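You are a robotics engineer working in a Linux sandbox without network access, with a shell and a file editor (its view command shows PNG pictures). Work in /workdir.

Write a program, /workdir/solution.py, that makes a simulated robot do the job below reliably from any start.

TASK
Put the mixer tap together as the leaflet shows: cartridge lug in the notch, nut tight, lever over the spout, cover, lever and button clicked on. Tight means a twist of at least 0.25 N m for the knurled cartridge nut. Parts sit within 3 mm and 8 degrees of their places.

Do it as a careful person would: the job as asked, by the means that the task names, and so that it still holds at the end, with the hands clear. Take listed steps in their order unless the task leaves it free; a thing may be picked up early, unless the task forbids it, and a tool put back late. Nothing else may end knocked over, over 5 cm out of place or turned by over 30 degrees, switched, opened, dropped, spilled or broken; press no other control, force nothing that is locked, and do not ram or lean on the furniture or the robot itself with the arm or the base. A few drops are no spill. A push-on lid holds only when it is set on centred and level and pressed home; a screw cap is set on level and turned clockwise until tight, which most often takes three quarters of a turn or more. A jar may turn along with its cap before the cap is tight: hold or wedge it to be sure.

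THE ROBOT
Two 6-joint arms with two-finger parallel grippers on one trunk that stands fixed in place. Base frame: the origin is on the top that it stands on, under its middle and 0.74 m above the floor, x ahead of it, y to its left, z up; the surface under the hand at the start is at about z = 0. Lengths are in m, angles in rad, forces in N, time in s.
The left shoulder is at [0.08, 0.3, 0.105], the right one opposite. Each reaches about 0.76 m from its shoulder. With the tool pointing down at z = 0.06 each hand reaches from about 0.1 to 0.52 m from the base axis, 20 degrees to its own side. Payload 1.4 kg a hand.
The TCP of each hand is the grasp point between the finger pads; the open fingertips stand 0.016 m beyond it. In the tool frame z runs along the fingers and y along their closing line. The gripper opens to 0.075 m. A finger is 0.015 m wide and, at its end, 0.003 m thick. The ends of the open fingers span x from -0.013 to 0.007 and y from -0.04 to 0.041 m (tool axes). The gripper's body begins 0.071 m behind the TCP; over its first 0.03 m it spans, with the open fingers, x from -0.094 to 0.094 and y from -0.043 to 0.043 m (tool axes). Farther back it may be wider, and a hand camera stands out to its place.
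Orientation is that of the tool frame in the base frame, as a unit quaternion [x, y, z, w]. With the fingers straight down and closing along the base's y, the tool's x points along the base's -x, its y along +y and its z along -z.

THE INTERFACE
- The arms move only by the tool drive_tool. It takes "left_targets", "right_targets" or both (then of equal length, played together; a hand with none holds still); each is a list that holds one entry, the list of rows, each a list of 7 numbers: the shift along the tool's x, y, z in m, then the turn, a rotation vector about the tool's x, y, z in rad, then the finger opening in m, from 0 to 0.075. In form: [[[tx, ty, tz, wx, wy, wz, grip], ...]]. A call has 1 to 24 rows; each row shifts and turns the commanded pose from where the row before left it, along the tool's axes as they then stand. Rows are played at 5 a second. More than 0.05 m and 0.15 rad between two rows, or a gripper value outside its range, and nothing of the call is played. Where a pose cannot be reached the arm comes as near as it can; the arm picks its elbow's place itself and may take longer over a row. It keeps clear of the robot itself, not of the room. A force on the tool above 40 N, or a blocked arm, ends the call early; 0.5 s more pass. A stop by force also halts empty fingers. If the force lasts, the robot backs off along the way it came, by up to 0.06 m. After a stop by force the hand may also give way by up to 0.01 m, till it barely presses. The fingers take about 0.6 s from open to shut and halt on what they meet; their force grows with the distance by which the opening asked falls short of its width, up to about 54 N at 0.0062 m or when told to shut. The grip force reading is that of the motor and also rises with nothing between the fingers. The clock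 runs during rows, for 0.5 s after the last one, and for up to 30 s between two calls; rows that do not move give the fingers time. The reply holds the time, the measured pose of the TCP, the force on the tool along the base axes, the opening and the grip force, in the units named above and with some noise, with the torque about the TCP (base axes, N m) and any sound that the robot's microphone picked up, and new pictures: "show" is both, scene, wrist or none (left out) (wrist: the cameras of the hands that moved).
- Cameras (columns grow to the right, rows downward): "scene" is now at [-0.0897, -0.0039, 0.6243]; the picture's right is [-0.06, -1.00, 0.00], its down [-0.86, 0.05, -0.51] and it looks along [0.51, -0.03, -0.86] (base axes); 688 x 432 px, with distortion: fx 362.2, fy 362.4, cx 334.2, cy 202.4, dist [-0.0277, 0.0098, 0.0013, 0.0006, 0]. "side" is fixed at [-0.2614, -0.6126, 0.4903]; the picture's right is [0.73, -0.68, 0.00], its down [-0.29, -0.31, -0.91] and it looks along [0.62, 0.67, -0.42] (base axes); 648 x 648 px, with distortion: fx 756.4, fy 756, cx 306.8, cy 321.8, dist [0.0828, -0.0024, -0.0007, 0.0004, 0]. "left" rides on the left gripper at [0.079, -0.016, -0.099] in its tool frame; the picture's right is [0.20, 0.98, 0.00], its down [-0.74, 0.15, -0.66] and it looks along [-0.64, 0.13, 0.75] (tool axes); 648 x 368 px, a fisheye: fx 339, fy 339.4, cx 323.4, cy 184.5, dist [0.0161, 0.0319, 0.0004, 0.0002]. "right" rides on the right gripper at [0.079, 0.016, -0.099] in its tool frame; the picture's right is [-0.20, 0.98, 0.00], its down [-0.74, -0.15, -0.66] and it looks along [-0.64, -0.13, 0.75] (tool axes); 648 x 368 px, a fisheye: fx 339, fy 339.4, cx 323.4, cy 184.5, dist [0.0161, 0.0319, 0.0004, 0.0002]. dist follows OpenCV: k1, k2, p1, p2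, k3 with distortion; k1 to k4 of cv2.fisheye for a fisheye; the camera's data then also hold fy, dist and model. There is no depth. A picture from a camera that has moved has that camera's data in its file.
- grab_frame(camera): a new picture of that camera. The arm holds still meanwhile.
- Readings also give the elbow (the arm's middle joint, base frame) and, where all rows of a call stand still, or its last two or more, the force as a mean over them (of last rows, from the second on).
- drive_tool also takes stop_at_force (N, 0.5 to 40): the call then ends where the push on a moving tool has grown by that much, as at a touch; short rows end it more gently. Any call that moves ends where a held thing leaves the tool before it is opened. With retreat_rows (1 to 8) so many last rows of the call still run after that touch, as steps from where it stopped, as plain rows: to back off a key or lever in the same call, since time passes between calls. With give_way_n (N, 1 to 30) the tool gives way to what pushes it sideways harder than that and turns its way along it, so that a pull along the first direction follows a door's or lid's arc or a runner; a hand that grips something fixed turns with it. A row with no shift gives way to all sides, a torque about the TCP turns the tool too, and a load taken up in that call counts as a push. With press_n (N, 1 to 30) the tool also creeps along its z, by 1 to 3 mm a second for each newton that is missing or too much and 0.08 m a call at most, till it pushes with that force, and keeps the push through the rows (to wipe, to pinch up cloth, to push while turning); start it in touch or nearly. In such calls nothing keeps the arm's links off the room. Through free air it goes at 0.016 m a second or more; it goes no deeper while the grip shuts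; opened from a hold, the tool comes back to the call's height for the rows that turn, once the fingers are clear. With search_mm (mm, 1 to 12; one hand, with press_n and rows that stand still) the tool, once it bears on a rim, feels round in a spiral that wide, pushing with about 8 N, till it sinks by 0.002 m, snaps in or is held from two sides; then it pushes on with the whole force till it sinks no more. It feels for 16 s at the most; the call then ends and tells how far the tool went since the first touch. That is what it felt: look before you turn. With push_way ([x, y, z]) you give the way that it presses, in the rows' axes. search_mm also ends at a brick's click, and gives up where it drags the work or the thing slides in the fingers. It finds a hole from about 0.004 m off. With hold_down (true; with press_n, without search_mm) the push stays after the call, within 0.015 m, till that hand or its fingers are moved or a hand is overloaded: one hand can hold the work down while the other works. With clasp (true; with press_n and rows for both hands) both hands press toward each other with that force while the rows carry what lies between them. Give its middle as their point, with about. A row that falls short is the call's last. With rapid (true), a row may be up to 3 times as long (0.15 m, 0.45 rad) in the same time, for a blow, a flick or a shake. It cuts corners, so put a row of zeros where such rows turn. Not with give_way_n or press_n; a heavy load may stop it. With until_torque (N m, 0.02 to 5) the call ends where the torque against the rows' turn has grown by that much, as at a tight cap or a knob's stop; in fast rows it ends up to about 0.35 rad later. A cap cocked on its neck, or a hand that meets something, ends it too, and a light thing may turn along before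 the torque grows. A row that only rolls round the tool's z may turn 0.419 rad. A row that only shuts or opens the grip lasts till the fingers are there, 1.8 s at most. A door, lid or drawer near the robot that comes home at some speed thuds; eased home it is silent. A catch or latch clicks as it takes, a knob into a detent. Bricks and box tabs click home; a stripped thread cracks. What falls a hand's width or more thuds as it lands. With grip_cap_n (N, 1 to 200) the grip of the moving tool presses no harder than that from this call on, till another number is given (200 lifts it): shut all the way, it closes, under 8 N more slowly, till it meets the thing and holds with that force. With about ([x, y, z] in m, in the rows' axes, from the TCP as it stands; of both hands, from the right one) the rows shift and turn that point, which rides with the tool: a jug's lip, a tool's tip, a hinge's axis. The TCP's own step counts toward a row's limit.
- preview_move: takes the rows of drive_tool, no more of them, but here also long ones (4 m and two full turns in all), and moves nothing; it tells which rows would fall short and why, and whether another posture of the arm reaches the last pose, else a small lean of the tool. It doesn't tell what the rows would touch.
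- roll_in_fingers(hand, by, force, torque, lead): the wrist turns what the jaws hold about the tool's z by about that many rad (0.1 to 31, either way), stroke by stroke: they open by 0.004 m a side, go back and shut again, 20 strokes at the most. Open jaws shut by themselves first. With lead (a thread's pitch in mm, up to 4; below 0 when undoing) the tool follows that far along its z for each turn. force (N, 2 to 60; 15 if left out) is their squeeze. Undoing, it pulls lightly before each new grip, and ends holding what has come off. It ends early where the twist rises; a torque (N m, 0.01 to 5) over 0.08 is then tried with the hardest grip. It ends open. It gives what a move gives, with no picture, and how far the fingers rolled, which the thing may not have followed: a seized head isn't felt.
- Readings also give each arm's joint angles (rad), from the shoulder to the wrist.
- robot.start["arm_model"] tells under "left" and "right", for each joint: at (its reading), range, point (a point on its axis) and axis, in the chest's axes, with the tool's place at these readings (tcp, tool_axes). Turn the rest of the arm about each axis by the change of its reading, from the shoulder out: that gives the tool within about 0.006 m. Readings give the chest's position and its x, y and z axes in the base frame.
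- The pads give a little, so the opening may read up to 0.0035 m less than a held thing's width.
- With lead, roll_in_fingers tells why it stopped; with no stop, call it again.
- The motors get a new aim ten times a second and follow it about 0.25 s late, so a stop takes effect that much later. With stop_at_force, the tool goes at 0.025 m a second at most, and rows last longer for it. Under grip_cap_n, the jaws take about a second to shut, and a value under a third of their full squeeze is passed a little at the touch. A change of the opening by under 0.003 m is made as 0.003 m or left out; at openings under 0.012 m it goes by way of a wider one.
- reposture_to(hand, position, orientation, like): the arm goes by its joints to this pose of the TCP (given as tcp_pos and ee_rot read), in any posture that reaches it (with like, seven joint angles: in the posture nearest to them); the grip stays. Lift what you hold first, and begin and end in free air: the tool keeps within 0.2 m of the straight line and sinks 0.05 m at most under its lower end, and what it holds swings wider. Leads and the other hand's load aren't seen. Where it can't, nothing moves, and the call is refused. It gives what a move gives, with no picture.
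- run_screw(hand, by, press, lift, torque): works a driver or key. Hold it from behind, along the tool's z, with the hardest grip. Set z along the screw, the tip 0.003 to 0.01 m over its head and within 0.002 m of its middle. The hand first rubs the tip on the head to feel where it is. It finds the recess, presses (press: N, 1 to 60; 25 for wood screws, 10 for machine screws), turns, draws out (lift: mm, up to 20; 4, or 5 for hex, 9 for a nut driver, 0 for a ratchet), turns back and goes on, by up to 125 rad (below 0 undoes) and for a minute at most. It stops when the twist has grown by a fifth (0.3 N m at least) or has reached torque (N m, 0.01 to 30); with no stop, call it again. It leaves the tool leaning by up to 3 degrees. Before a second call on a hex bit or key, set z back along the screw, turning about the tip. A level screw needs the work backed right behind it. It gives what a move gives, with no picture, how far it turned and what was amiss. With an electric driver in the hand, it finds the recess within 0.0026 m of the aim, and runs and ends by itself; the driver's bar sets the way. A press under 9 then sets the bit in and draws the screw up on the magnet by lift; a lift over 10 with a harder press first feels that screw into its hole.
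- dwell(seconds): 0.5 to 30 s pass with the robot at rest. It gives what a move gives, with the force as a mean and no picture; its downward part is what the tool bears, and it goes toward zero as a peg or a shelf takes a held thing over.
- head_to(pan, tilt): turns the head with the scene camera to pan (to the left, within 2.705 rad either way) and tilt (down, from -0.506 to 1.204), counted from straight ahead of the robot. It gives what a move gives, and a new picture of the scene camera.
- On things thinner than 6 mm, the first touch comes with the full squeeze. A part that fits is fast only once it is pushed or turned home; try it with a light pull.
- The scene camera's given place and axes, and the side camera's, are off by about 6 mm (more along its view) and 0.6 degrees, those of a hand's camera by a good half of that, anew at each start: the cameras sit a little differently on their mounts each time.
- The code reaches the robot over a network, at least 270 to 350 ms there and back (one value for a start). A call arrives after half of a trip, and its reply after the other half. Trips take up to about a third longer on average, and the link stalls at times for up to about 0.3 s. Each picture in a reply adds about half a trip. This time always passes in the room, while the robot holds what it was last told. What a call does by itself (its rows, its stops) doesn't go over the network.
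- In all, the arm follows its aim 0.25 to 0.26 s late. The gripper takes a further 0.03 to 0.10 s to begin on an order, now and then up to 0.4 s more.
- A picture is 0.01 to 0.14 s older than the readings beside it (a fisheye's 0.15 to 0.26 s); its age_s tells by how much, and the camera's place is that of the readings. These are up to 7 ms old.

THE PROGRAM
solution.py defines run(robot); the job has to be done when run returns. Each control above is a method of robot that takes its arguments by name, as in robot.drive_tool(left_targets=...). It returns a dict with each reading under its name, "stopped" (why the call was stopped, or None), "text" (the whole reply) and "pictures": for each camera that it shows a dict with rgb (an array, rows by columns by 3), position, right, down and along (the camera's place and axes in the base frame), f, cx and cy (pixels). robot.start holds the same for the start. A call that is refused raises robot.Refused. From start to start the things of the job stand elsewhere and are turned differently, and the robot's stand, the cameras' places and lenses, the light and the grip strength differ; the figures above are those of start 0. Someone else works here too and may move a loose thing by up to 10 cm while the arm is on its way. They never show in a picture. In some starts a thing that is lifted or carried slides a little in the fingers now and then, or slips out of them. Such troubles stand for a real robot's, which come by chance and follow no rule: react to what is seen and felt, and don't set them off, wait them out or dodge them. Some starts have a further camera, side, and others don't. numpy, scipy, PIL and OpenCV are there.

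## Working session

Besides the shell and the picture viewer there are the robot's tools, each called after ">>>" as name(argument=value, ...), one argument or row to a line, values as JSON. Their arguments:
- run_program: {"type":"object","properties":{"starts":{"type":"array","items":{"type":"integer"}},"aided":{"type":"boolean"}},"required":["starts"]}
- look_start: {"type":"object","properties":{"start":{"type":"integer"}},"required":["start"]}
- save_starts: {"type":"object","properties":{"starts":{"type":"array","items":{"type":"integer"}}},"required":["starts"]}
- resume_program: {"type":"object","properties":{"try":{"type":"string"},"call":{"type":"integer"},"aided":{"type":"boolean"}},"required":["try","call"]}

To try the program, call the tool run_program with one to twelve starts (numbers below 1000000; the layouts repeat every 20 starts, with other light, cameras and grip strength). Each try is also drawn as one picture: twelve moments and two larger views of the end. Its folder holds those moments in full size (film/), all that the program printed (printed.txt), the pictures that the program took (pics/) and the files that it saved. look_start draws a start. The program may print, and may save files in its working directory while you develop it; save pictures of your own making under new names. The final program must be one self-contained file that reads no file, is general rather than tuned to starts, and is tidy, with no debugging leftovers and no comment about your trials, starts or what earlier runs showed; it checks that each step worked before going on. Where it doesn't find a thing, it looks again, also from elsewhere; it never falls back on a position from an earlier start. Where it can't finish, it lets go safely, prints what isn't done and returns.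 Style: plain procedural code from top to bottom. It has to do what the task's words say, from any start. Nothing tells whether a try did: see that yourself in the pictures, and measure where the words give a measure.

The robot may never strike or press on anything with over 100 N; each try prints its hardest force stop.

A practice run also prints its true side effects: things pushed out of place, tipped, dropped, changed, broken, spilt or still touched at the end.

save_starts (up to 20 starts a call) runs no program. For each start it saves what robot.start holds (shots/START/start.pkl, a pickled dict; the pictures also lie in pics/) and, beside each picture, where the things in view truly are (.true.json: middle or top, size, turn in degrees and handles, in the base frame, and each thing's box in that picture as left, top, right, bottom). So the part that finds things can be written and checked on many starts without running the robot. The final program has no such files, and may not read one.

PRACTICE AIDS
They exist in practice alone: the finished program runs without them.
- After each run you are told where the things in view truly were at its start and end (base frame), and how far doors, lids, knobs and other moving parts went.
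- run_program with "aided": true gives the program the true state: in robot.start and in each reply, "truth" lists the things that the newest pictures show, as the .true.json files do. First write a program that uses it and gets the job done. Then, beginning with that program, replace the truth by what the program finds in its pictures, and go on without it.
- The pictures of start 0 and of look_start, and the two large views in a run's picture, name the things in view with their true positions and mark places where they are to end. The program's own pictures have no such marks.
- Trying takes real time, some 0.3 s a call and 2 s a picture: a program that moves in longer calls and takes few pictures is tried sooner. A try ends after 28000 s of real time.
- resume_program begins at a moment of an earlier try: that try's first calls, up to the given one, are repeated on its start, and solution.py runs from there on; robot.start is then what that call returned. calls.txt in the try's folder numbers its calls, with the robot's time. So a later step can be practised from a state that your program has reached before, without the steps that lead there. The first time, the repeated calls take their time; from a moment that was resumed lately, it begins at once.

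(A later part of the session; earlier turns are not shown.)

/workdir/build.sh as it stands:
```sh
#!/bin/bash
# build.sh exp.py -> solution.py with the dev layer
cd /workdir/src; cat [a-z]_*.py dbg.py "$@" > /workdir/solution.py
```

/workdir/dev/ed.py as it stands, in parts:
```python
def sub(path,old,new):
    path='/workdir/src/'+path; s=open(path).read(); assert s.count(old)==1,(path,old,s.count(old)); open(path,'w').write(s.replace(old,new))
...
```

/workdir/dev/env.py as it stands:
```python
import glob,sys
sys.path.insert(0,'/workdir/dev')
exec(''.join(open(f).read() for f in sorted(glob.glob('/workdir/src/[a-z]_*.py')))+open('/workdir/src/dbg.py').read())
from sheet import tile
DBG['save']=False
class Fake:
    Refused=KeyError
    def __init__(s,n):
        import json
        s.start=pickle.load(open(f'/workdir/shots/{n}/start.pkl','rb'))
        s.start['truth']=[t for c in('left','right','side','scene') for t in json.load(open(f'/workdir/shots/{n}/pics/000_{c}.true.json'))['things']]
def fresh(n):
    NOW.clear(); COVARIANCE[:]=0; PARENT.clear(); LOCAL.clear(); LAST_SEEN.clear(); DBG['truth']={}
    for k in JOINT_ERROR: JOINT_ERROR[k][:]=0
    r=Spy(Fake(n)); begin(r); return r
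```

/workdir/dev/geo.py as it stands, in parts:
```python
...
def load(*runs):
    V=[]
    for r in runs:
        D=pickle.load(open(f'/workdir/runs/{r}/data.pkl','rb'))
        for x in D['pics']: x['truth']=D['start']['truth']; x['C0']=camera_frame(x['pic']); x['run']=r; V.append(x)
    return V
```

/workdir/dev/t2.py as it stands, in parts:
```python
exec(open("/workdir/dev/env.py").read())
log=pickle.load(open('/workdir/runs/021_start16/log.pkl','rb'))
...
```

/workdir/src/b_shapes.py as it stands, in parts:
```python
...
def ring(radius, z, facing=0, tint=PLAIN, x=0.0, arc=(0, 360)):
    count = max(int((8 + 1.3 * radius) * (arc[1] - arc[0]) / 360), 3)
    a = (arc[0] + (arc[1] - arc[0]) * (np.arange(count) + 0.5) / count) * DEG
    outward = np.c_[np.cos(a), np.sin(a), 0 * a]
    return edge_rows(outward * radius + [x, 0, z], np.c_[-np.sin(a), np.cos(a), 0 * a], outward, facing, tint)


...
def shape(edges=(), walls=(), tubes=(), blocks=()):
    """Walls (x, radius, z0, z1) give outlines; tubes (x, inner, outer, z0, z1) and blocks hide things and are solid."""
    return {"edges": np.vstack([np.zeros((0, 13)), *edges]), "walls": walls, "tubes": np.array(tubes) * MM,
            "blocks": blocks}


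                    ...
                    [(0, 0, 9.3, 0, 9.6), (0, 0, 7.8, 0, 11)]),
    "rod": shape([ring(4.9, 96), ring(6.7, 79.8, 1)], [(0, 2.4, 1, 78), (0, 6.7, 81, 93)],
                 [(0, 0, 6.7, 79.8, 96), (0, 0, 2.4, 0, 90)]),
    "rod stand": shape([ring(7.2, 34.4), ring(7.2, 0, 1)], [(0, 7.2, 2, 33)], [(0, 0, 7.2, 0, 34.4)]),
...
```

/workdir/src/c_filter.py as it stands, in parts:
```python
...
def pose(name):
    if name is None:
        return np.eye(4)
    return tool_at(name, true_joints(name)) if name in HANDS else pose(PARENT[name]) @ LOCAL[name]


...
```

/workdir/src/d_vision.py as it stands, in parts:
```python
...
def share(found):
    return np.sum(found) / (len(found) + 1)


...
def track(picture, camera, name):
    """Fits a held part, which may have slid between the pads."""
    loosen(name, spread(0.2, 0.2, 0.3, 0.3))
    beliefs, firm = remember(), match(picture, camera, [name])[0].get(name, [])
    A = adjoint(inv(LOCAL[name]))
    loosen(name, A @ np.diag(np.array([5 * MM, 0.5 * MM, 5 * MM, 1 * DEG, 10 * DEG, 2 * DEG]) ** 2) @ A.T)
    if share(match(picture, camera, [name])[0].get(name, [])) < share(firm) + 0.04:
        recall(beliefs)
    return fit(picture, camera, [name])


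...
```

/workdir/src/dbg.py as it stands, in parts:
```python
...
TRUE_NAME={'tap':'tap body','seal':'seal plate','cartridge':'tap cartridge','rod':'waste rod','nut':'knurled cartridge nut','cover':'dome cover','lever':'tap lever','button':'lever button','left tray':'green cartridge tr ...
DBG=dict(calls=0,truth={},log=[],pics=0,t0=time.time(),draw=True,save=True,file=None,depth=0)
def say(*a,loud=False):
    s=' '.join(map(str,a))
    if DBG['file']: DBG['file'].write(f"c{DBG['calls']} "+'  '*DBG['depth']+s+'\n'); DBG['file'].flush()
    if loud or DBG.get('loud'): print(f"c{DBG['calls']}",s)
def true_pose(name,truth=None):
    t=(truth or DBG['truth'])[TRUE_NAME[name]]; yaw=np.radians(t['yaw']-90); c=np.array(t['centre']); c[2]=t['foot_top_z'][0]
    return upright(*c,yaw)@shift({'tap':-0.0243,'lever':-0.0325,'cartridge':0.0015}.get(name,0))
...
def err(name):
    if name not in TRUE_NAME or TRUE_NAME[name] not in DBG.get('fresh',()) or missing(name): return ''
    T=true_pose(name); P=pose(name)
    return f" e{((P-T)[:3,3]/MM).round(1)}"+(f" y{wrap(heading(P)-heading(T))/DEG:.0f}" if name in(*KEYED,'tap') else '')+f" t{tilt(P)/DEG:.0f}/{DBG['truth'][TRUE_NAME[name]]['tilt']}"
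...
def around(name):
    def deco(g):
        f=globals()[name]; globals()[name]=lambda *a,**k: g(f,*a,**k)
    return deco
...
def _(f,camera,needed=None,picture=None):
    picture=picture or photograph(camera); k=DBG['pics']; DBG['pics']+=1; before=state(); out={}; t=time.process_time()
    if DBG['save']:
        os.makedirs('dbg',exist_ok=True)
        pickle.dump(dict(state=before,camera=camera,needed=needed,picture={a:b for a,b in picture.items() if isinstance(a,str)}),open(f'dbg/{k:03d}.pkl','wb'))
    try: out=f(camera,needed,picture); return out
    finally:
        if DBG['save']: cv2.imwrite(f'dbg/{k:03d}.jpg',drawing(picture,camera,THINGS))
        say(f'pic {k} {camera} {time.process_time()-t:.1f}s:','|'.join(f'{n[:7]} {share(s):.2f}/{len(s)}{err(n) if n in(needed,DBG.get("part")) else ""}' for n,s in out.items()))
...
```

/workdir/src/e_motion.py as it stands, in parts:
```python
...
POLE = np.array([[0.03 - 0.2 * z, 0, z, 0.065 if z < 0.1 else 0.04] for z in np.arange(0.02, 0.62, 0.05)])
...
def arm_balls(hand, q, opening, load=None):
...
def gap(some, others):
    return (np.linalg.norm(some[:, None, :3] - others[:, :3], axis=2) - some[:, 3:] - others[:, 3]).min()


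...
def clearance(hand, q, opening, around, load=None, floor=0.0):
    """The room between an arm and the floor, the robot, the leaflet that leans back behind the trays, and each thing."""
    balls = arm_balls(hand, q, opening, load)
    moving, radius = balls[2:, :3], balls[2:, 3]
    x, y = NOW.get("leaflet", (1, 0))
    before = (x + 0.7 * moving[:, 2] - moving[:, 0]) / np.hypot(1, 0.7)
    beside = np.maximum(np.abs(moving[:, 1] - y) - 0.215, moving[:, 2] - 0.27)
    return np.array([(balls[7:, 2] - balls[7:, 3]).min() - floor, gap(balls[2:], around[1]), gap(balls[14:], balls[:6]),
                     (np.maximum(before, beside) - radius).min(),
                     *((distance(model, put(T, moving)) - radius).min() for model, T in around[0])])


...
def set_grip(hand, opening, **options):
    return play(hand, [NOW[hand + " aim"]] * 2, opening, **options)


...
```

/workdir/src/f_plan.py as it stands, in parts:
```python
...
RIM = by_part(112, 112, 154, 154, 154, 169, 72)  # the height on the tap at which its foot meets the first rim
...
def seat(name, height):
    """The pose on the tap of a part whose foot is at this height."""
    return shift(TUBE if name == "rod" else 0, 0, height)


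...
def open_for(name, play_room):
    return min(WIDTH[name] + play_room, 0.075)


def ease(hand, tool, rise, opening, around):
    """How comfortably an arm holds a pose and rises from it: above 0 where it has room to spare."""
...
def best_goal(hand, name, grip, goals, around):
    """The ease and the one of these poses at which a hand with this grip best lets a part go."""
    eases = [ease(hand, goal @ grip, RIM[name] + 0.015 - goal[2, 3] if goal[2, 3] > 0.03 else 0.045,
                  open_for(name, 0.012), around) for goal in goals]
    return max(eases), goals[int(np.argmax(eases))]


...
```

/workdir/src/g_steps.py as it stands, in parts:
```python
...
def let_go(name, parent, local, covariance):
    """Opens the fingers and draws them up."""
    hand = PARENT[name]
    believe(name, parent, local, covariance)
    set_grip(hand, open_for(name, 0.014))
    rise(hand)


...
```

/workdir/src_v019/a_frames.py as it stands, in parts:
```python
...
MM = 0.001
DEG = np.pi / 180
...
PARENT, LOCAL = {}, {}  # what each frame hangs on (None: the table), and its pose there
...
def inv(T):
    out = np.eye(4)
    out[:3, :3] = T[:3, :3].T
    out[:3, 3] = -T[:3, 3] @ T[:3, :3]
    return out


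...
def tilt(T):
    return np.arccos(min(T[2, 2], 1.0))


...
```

```bash
cd /workdir && cat > dev/t3.py <<'E'
exec(open("/workdir/dev/env.py").read())
fresh(0)
d=pickle.load(open('/workdir/runs/022_start0/prev.pkl','rb'))
import collections,re
print(collections.Counter(re.sub(r'-?[\d.]+','N',t)[:150] for *_,t in d).most_common(8))
for kind in (0,1):
  print('self' if kind==0 else 'pole')
  for lo in np.arange(-0.01,0.06,0.005):
    sel=[x for x in d if lo<=x[2+kind]<lo+0.005 and x[3-kind]>0.06]
    print(round(lo*1000),len(sel),sum('every row' not in x[4] for x in sel))
for h,q,g1,g2,t in d:
    if 'every row' not in t and min(g1,g2)>0.012:
        b=arm_balls(h,q,0.06); A,B=(b[14:],b[:6]) if g1<g2 else (b[2:],POLE)
        D=np.linalg.norm(A[:,None,:3]-B[:,:3],axis=2)-A[:,3:]-B[:,3]; i,j=np.unravel_index(D.argmin(),D.shape)
        print(h,(q/DEG).round(0),round(g1*1000),round(g2*1000),i+(14 if g1<g2 else 2),j,t[:110].replace('\n',' '))
E
python3 dev/t3.py | head -90
```

```text
[('every row is in reach', 836), ("left hand would fall short: row N (row N: the arm would meet the robot's body; short by N m and N rad; no clear posture reaches the last pose from her", 24), ("right hand would fall short: row N (row N: the arm would meet the robot's body; short by N m and N rad; no clear posture reaches the last pose from he", 18), ('left hand would fall short: row N (row N: joint N at its end (N is at the shoulder); short by N m and N rad; another posture of the arm reaches the la', 7), ("left hand would fall short: row N (row N: the arm would meet the robot's body; short by N m and N rad; another posture of the arm reaches the last pos", 6), ('right hand would fall short: row N (row N: joint N at its end (N is at the shoulder); short by N m and N rad; another posture of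 the arm reaches the l', 5), ("right hand would fall short: row N (row N: the arm would meet the robot's body; short by N m and N rad; another posture of the arm reaches the last po", 3), ('right hand would fall short: row N (row N: joint N at its end (N is at the shoulder); short by N m and N rad; no clear posture reaches the last pose f', 1)]
self
-10 0 0
-5 0 0
0 35 17
5 37 11
10 49 7
15 49 3
20 54 4
25 58 2
30 58 3
35 52 4
40 63 2
45 75 1
50 51 0
55 59 1
pole
-10 14 0
-5 24 0
0 18 1
5 21 2
10 24 1
15 20 0
20 21 0
25 23 1
30 21 2
35 22 0
40 33 2
45 19 0
50 0 0
55 0 0
left [-64. -34. 143.  63. -20. -67.] 19 66 39 1 left hand would fall short: row 1 (row 1: the arm would meet the robot's body; short by 0.032 m and 0.227 rad;
left [-35. -20. 142.  66.  -9.  49.] 13 107 30 1 left hand would fall short: row 1 (row 1: the arm would meet the robot's body; short by 0.013 m and 0.017 rad;
left [ 85. -27. 151.  56. -48. -90.] 32 131 21 1 left hand would fall short: row 1 (row 1: the arm would meet the robot's body; short by 0.041 m and 0.122 rad;
left [-63. -36. 141.  66. -19. -59.] 20 83 39 1 left hand would fall short: row 1 (row 1: the arm would meet the robot's body; short by 0.023 m and 0.157 rad;
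left [103. -30. 154.  40. -40. -68.] 46 137 21 1 left hand would fall short: row 1 (row 1: the arm would meet the robot's body; short by 0.168 m and 0.401 rad;
left [ 35. -40. 159.  48. -48. -73.] 13 133 21 1 left hand would fall short: row 1 (row 1: the arm would meet the robot's body; short by 0.019 m and 0.105 rad;
left [ 52. -21. 151.  57. -13.  65.] 15 162 30 1 left hand would fall short: row 1 (row 1: the arm would meet the robot's body; short by 0.007 m and 0.052 rad;
left [ -76.  -29.  136.   73.   -2. -112.] 22 64 41 1 left hand would fall short: row 1 (row 1: joint 6 at its end (1 is at the shoulder); short by 0.122 m and 1.20
left [ 47. -32. 155.  32. -27. -43.] 36 125 16 0 left hand would fall short: row 1 (row 1: the arm would meet the robot's body; short by 0.014 m and 0.035 rad;
left [ 67. -32. 153.  42. -41. -66.] 44 109 21 1 left hand would fall short: row 1 (row 1: the arm would meet the robot's body; short by 0.028 m and 0.087 rad;
left [ 36. -24. 152.  54.  50.  92.] 33 165 22 1 left hand would fall short: row 1 (row 1: the arm would meet the robot's body; short by 0.015 m and 0.105 rad;
left [ 84. -34. 151.  54. -50. -78.] 30 102 21 1 left hand would fall short: row 1 (row 1: the arm would meet the robot's body; short by 0.083 m and 0.279 rad;
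left [ 91. -29. 140.  66.  -8. 109.] 25 127 32 1 left hand would fall short: row 1 (row 1: joint 6 at its end (1 is at the shoulder); short by 0.123 m and 1.04
left [ 87. -40. 147.  54. -50. -66.] 35 82 16 1 left hand would fall short: row 1 (row 1: the arm would meet the robot's body; short by 0.081 m and 0.279 rad;
left [ 90. -31. 150.  36. -32. -51.] 56 120 16 0 left hand would fall short: row 1 (row 1: the arm would meet the robot's body; short by 0.122 m and 0.314 rad;
left [ -84.   21.   81.   75.   10. -105.] 197 41 41 3 left hand would fall short: row 1 (row 1: joint 6 at its end (1 is at the shoulder); short by 0.219 m and 1.48
left [ -72.   30.   90.   64.   -8. -113.] 214 43 41 1 left hand would fall short: row 1 (row 1: joint 6 at its end (1 is at the shoulder); short by 0.218 m and 1.53
left [ -84.  -13.  109.   81.   11. -109.] 110 31 32 4 left hand would fall short: row 1 (row 1: joint 6 at its end (1 is at the shoulder); short by 0.144 m and 1.25
right [-108.  -53.  138.   54.   41.   39.] 12 94 16 1 right hand would fall short: row 1 (row 1: the arm would meet the robot's body; short by 0.076 m and 0.279 rad
right [ 69. -28. 141.  66.  -7. -74.] 23 68 39 1 right hand would fall short: row 1 (row 1: the arm would meet the robot's body; short by 0.025 m and 0.017 rad
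right [-60. -26. 141.  70. -24. -99.] 25 135 39 1 right hand would fall short: row 1 (row 1: the arm would meet the robot's body; short by 0.023 m and 0.175 rad
right [-101.  -22.  147.   55.    6.  -88.] 38 160 40 1 right hand would fall short: row 1 (row 1: joint 6 at its end (1 is at the shoulder); short by 0.148 m and 1.2
right [ 37. -36. 156.  22.  -3.  -5.] 14 153 16 0 right hand would fall short: row 1 (row 1: the arm would meet the robot's body; short by 0.003 m and 0.017 rad
right [-99. -26. 136.  69.   7. -90.] 41 146 41 1 right hand would fall short: row 1 (row 1: joint 6 at its end (1 is at the shoulder); short by 0.141 m and 1.2
right [-88. -18. 145.  57.   9. -70.] 38 169 39 1 right hand would fall short: row 1 (row 1: the arm would meet the robot's body; short by 0.016 m and 0.14 rad;
right [-98. -35. 152.  53.  47.  77.] 26 115 22 1 right hand would fall short: row 1 (row 1: the arm would meet the robot's body; short by 0.131 m and 0.367 rad
right [-51. -39. 155.  56.  54.  80.] 12 101 22 1 right hand would fall short: row 1 (row 1: the arm would meet the robot's body; short by 0.024 m and 0.14 rad;
right [-62. -43. 144.  46.  27.  36.] 15 74 16 1 right hand would fall short: row 1 (row 1: the arm would meet the robot's body; short by 0.023 m and 0.07 rad;
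right [ 77.   9. 113.  53. -14. 111.] 181 28 17 1 right hand would fall short: row 1 (row 1: joint 6 at its end (1 is at the shoulder); short by 0.169 m and 1.3
right [ 73.   4. 111.  65.  -1. 108.] 153 35 41 1 right hand would fall short: row 1 (row 1: joint 6 at its end (1 is at the shoulder); short by 0.164 m and 1.4
```

```bash
cd /workdir && cat dev/plan1.py && python3 - <<'E'
import pickle,cv2
import numpy as np
ims=[]
for run,k in (('021_start3',74),('021_start2',67),('021_start0',67),('021_start0',69)):
    d=pickle.load(open(f'/workdir/runs/{run}/dbg/{k:03d}.pkl','rb')); im=d['picture']['rgb'][::-1,::-1,::-1]
    ims.append(cv2.resize(im[170:368,280:366],None,fx=4,fy=4,interpolation=cv2.INTER_CUBIC))
cv2.imwrite('/workdir/pics/m.png',np.hstack(ims))
E
```

```text
exec(open("/workdir/dev/env.py").read())
def desc(name,place,hand,grip):
    T=place@grip; return f"{hand[0]}{np.arccos(-T[2,2])/DEG:.0f}"
for n in map(int,sys.argv[1].split(',')):
    r=fresh(n); from_truth(r); t=time.time(); line=f'{n}: '
    for h in HANDS: NOW[h+' joints']=PARKED[h].copy()
    for name in PARTS:
        w,hand,grip=choose_grip(name,pose(name),goals_on_tap(name))
        if hand is None:
            S=stopovers(name); w2,hand,grip=choose_grip(name,pose(name),S); line+=f'[stop {len(S)} {w2:.2f} '
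            c,goal=best_goal(hand,name,grip,S,surroundings(hand,skip=(name,),alone=True)); line+=f'{desc(name,pose(name),hand,grip)} to {goal[:2,3]} {heading(goal)/DEG:.0f}] '
            believe(name,None,goal,0); w,hand,grip=choose_grip(name,pose(name),goals_on_tap(name))
        line+=f'{name[:3]} {desc(name,pose(name),hand,grip)} {w:.2f} | '
        believe(name,'tap',seat(name,SEAT[name]),0)
        if name=='nut':
            NOW['nut turned']=0; o=longest_stroke(); line+=f'stroke {o[0][0]}{o[1]/DEG:.0f} {(o[2]-o[3])/DEG:.0f} | '
    print(line,f'{time.time()-t:.0f}s',flush=True)
```

View /workdir/pics/m.png

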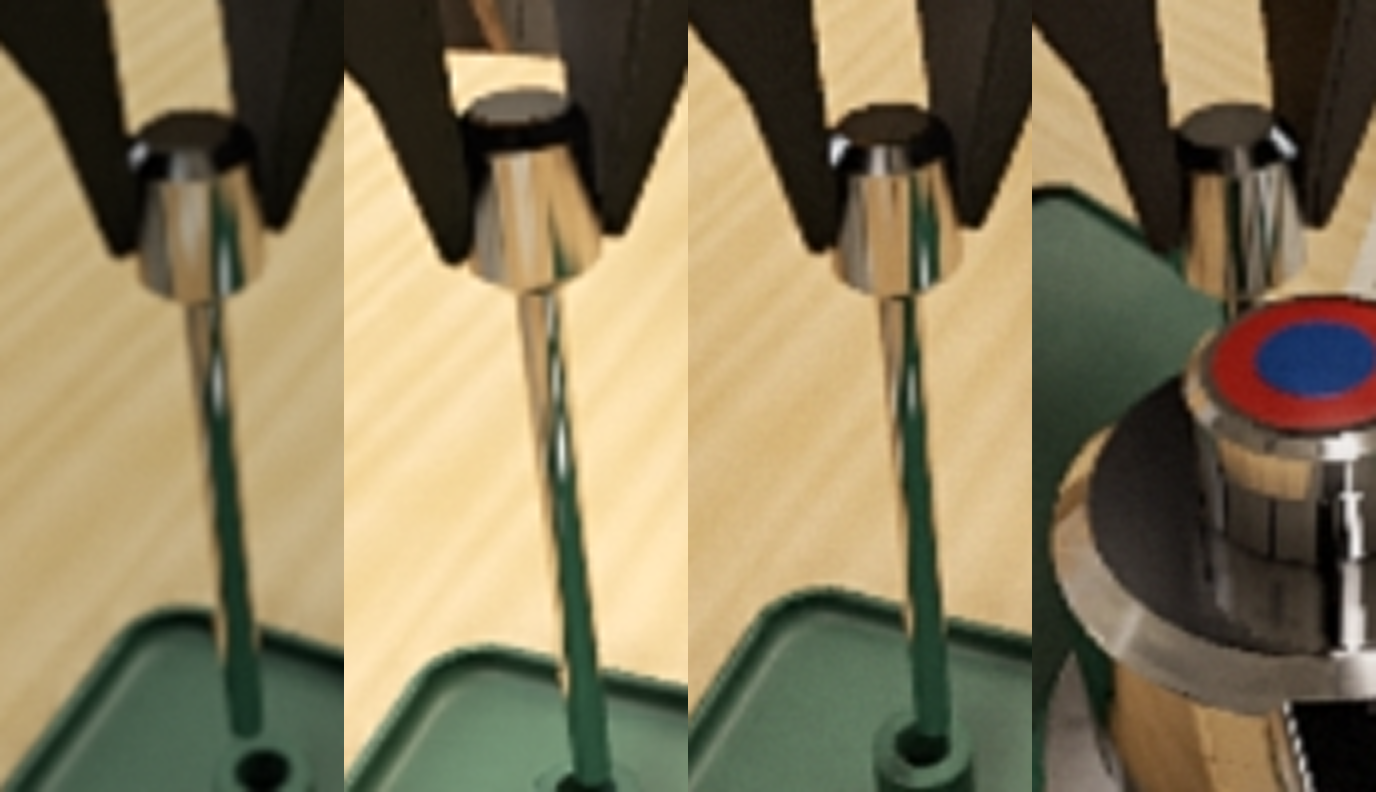

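```bash
cd /workdir && python3 - <<'E'
exec(open('/workdir/dev/ed.py').read())
sub('b_shapes.py','''shape([ring(4.9, 96), ring(6.7, 79.8, 1)], [(0, 2.4, 1, 78), (0, 6.7, 81, 93)],
                 [(0, 0, 6.7, 79.8, 96), (0, 0, 2.4, 0, 90)]),''','''shape([ring(4.9, 96), ring(6.7, 94, 1), ring(6.7, 79.8, 1), ring(2.4, 0, 1)],
                 [(0, 2.4, 1, 78), (0, 6.7, 81, 93)], [(0, 0, 6.7, 79.8, 94), (0, 0, 2.4, 0, 96)]),''')
sub('e_motion.py','''gap(balls[2:], around[1]), gap(balls[14:], balls[:6]),
''','''gap(balls[2:], around[1]),
                     gap(balls[14:], balls[:6]) - 0.018,''')
sub('e_motion.py','''0.018,                     (np.maximum''','''0.018, (np.maximum''')
sub('f_plan.py','''    eases = [ease(hand, goal @ grip, RIM[name] + 0.015 - goal[2, 3] if goal[2, 3] > 0.03 else 0.045,
                  open_for(name, 0.012), around) for goal in goals]
    return max(eases), goals[int(np.argmax(eases))]
''','''    eases = []
    for goal in goals:
        on_tap = goal[2, 3] > 0.03
        eases.append(ease(hand, goal @ grip, RIM[name] + 0.015 - goal[2, 3] if on_tap else 0.045, open_for(name, 0.01), around))
        if name == "rod" and on_tap and eases[-1] > 0:  # it is best seen with the tap neither before nor behind it
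            x, y, _ = (inv(pose("tap") @ seat(name, 0)) @ goal @ grip @ LOCAL[hand + " camera"])[:3, 3]
            eases[-1] *= np.clip((abs(y) / np.hypot(x, y) - 0.5) / 0.35, 0.02, 1)
    return max(eases), goals[int(np.argmax(eases))]
''')
sub('g_steps.py','set_grip(hand, open_for(name, 0.014))','set_grip(hand, open_for(name, 0.01))')
sub('d_vision.py','[5 * MM, 0.5 * MM, 5 * MM, 1 * DEG, 10 * DEG, 2 * DEG]','[3 * MM, 0.5 * MM, 4 * MM, 1 * DEG, 8 * DEG, 2 * DEG]')
sub('d_vision.py','share(firm) + 0.04','share(firm) + 0.08')
sub('dbg.py','''    return out
def _step(n):''','''    if TRUE_NAME[name] in DBG.get('fresh',()):
        t=DBG['truth'][TRUE_NAME[name]]; e=(pose(name)-true_pose(name))[:3,3]/MM
        if np.abs(e).max()>3 or abs(t['tilt']-tilt(pose(name))/DEG)>3.5: say('BADFIT',name,err(name),'pic',DBG['pics']-1,loud=True)
    return out
def _step(n):''')
E
sed -i 's/line+=f.{name\[:3\]} {desc(name,pose(name),hand,grip)} {w:.2f} | .$/&\n        if name=="rod":\n            c,goal=best_goal(hand,name,grip,goals_on_tap(name),surroundings(hand,skip=(name,),alone=True)); x,y,_=(inv(pose("tap")@seat(name,0))@goal@grip@LOCAL[hand+" camera"])[:3,3]; line+=f"bearing {np.arctan2(y,x)\/DEG:.0f} ease {c:.2f} "/' dev/plan1.py
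(python3 dev/plan1.py 0,1,2,3,4,5,6,7,8,9 > /tmp/p1.txt &  python3 dev/plan1.py 10,11,12,13,14,15,16,17,18,19 > /tmp/p2.txt; wait); cat /tmp/p1.txt /tmp/p2.txt
```

```text
0: sea l10 1.09 | car l20 0.87 | nut l20 1.56 | stroke l15 180 | cov r20 0.85 | lev r25 1.99 | but r25 1.13 | rod r25 0.97 | bearing -48 ease 0.28  4s
1: sea l10 1.09 | car l20 1.21 | nut l25 1.53 | stroke l15 180 | cov r15 0.92 | lev r35 1.76 | but r20 1.13 | rod r20 1.02 | bearing 51 ease 0.24  4s
2: sea l10 1.08 | car l30 1.37 | nut l25 1.53 | stroke l15 160 | cov r20 0.85 | lev r25 1.99 | but r25 1.13 | rod r25 0.88 | bearing 52 ease 0.19  4s
3: sea l10 1.09 | car l20 2.08 | nut l25 1.53 | stroke r15 190 | cov r15 0.94 | [stop 14 2.26 r10 to [ 0.3  -0.23] -90] lev r25 1.99 | but r20 1.14 | rod r20 0.94 | bearing -139 ease 0.16  9s
4: sea r25 0.99 | car l35 1.74 | nut l30 1.42 | stroke r20 130 | cov r25 0.77 | lev r30 1.91 | but r25 1.09 | rod r25 0.88 | bearing 53 ease 0.19  3s
5: sea l15 1.04 | car l25 1.99 | nut l25 1.50 | stroke r15 135 | cov r20 0.85 | [stop 14 2.26 r10 to [ 0.37 -0.23] -90] lev r35 1.72 | but r25 1.11 | rod r25 0.96 | bearing -59 ease 0.26  8s
6: sea l10 1.08 | car l20 2.08 | nut l20 1.57 | stroke l15 185 | cov r15 0.94 | lev l45 1.64 | but r20 1.14 | rod r25 1.17 | bearing 132 ease 0.48  4s
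7: sea r10 1.09 | car r30 1.91 | nut r25 1.53 | stroke r15 165 | cov r20 0.85 | [stop 14 2.26 r10 to [ 0.4  -0.33] 90] lev r30 1.87 | but r25 1.13 | rod r25 1.20 | bearing 131 ease 0.51  8s
8: sea l10 1.08 | car l25 1.63 | nut l20 1.58 | stroke l15 190 | cov r20 0.85 | lev l25 1.99 | but r25 1.12 | rod r20 1.04 | bearing 52 ease 0.26  4s
9: sea l10 1.08 | car l20 2.02 | nut l25 1.53 | stroke r15 195 | cov r15 0.94 | lev l35 1.72 | but r20 1.15 | rod r25 1.20 | bearing 132 ease 0.50  5s
10: sea l20 1.02 | car l25 1.96 | nut l30 1.44 | stroke r15 145 | cov r20 0.85 | [stop 15 2.26 r10 to [ 0.4  -0.23] -90] lev r25 1.99 | but r25 1.12 | rod r20 0.93 | bearing -139 ease 0.15  8s
11: sea l10 1.09 | car l20 0.69 | nut l25 1.47 | stroke l15 165 | cov r20 0.85 | lev r25 1.99 | but r25 1.13 | rod r25 0.85 | bearing -38 ease 0.15  4s
12: sea l15 1.06 | car l25 1.99 | nut l25 1.53 | stroke r15 185 | cov r15 0.94 | lev l45 1.60 | but r20 1.14 | rod r25 1.18 | bearing 132 ease 0.49  4s
13: sea l15 1.03 | car l30 1.89 | nut l25 1.48 | stroke l25 135 | cov r25 0.76 | lev r30 1.91 | but r30 1.08 | rod r30 0.69 | bearing 53 ease 0.08  3s
14: sea l15 1.06 | car l30 1.91 | nut l25 1.53 | stroke r15 185 | cov r15 0.94 | lev l35 1.72 | but r20 1.14 | rod r15 1.16 | bearing 50 ease 0.29  4s
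15: sea l15 1.05 | car l30 1.22 | nut l25 1.50 | stroke r15 170 | cov r20 0.85 | lev r30 1.80 | but r25 1.13 | rod r20 1.00 | bearing 51 ease 0.22  4s
16: sea r10 1.10 | car l45 1.55 | nut r20 1.58 | stroke r15 200 | cov r15 0.94 | lev r25 1.98 | but r20 1.14 | rod r15 1.10 | bearing 50 ease 0.23  4s
17: sea r15 1.07 | car l30 1.91 | nut l25 1.49 | stroke r15 160 | cov r20 0.85 | lev r25 1.98 | but r25 1.13 | rod r20 1.03 | bearing 51 ease 0.25  4s
18: sea l10 1.09 | car l20 0.77 | nut l25 1.48 | stroke r15 180 | cov r15 0.94 | lev r30 1.91 | but r20 1.14 | rod r20 0.98 | bearing 51 ease 0.20  4s
19: sea l15 1.05 | car l35 1.82 | nut l25 1.53 | stroke l15 130 | cov r20 0.85 | lev r30 1.87 | but r25 1.11 | rod r25 1.00 | bearing -58 ease 0.31  4s
```

```bash
cd /workdir && ./build.sh
```

```text
(no output)
```

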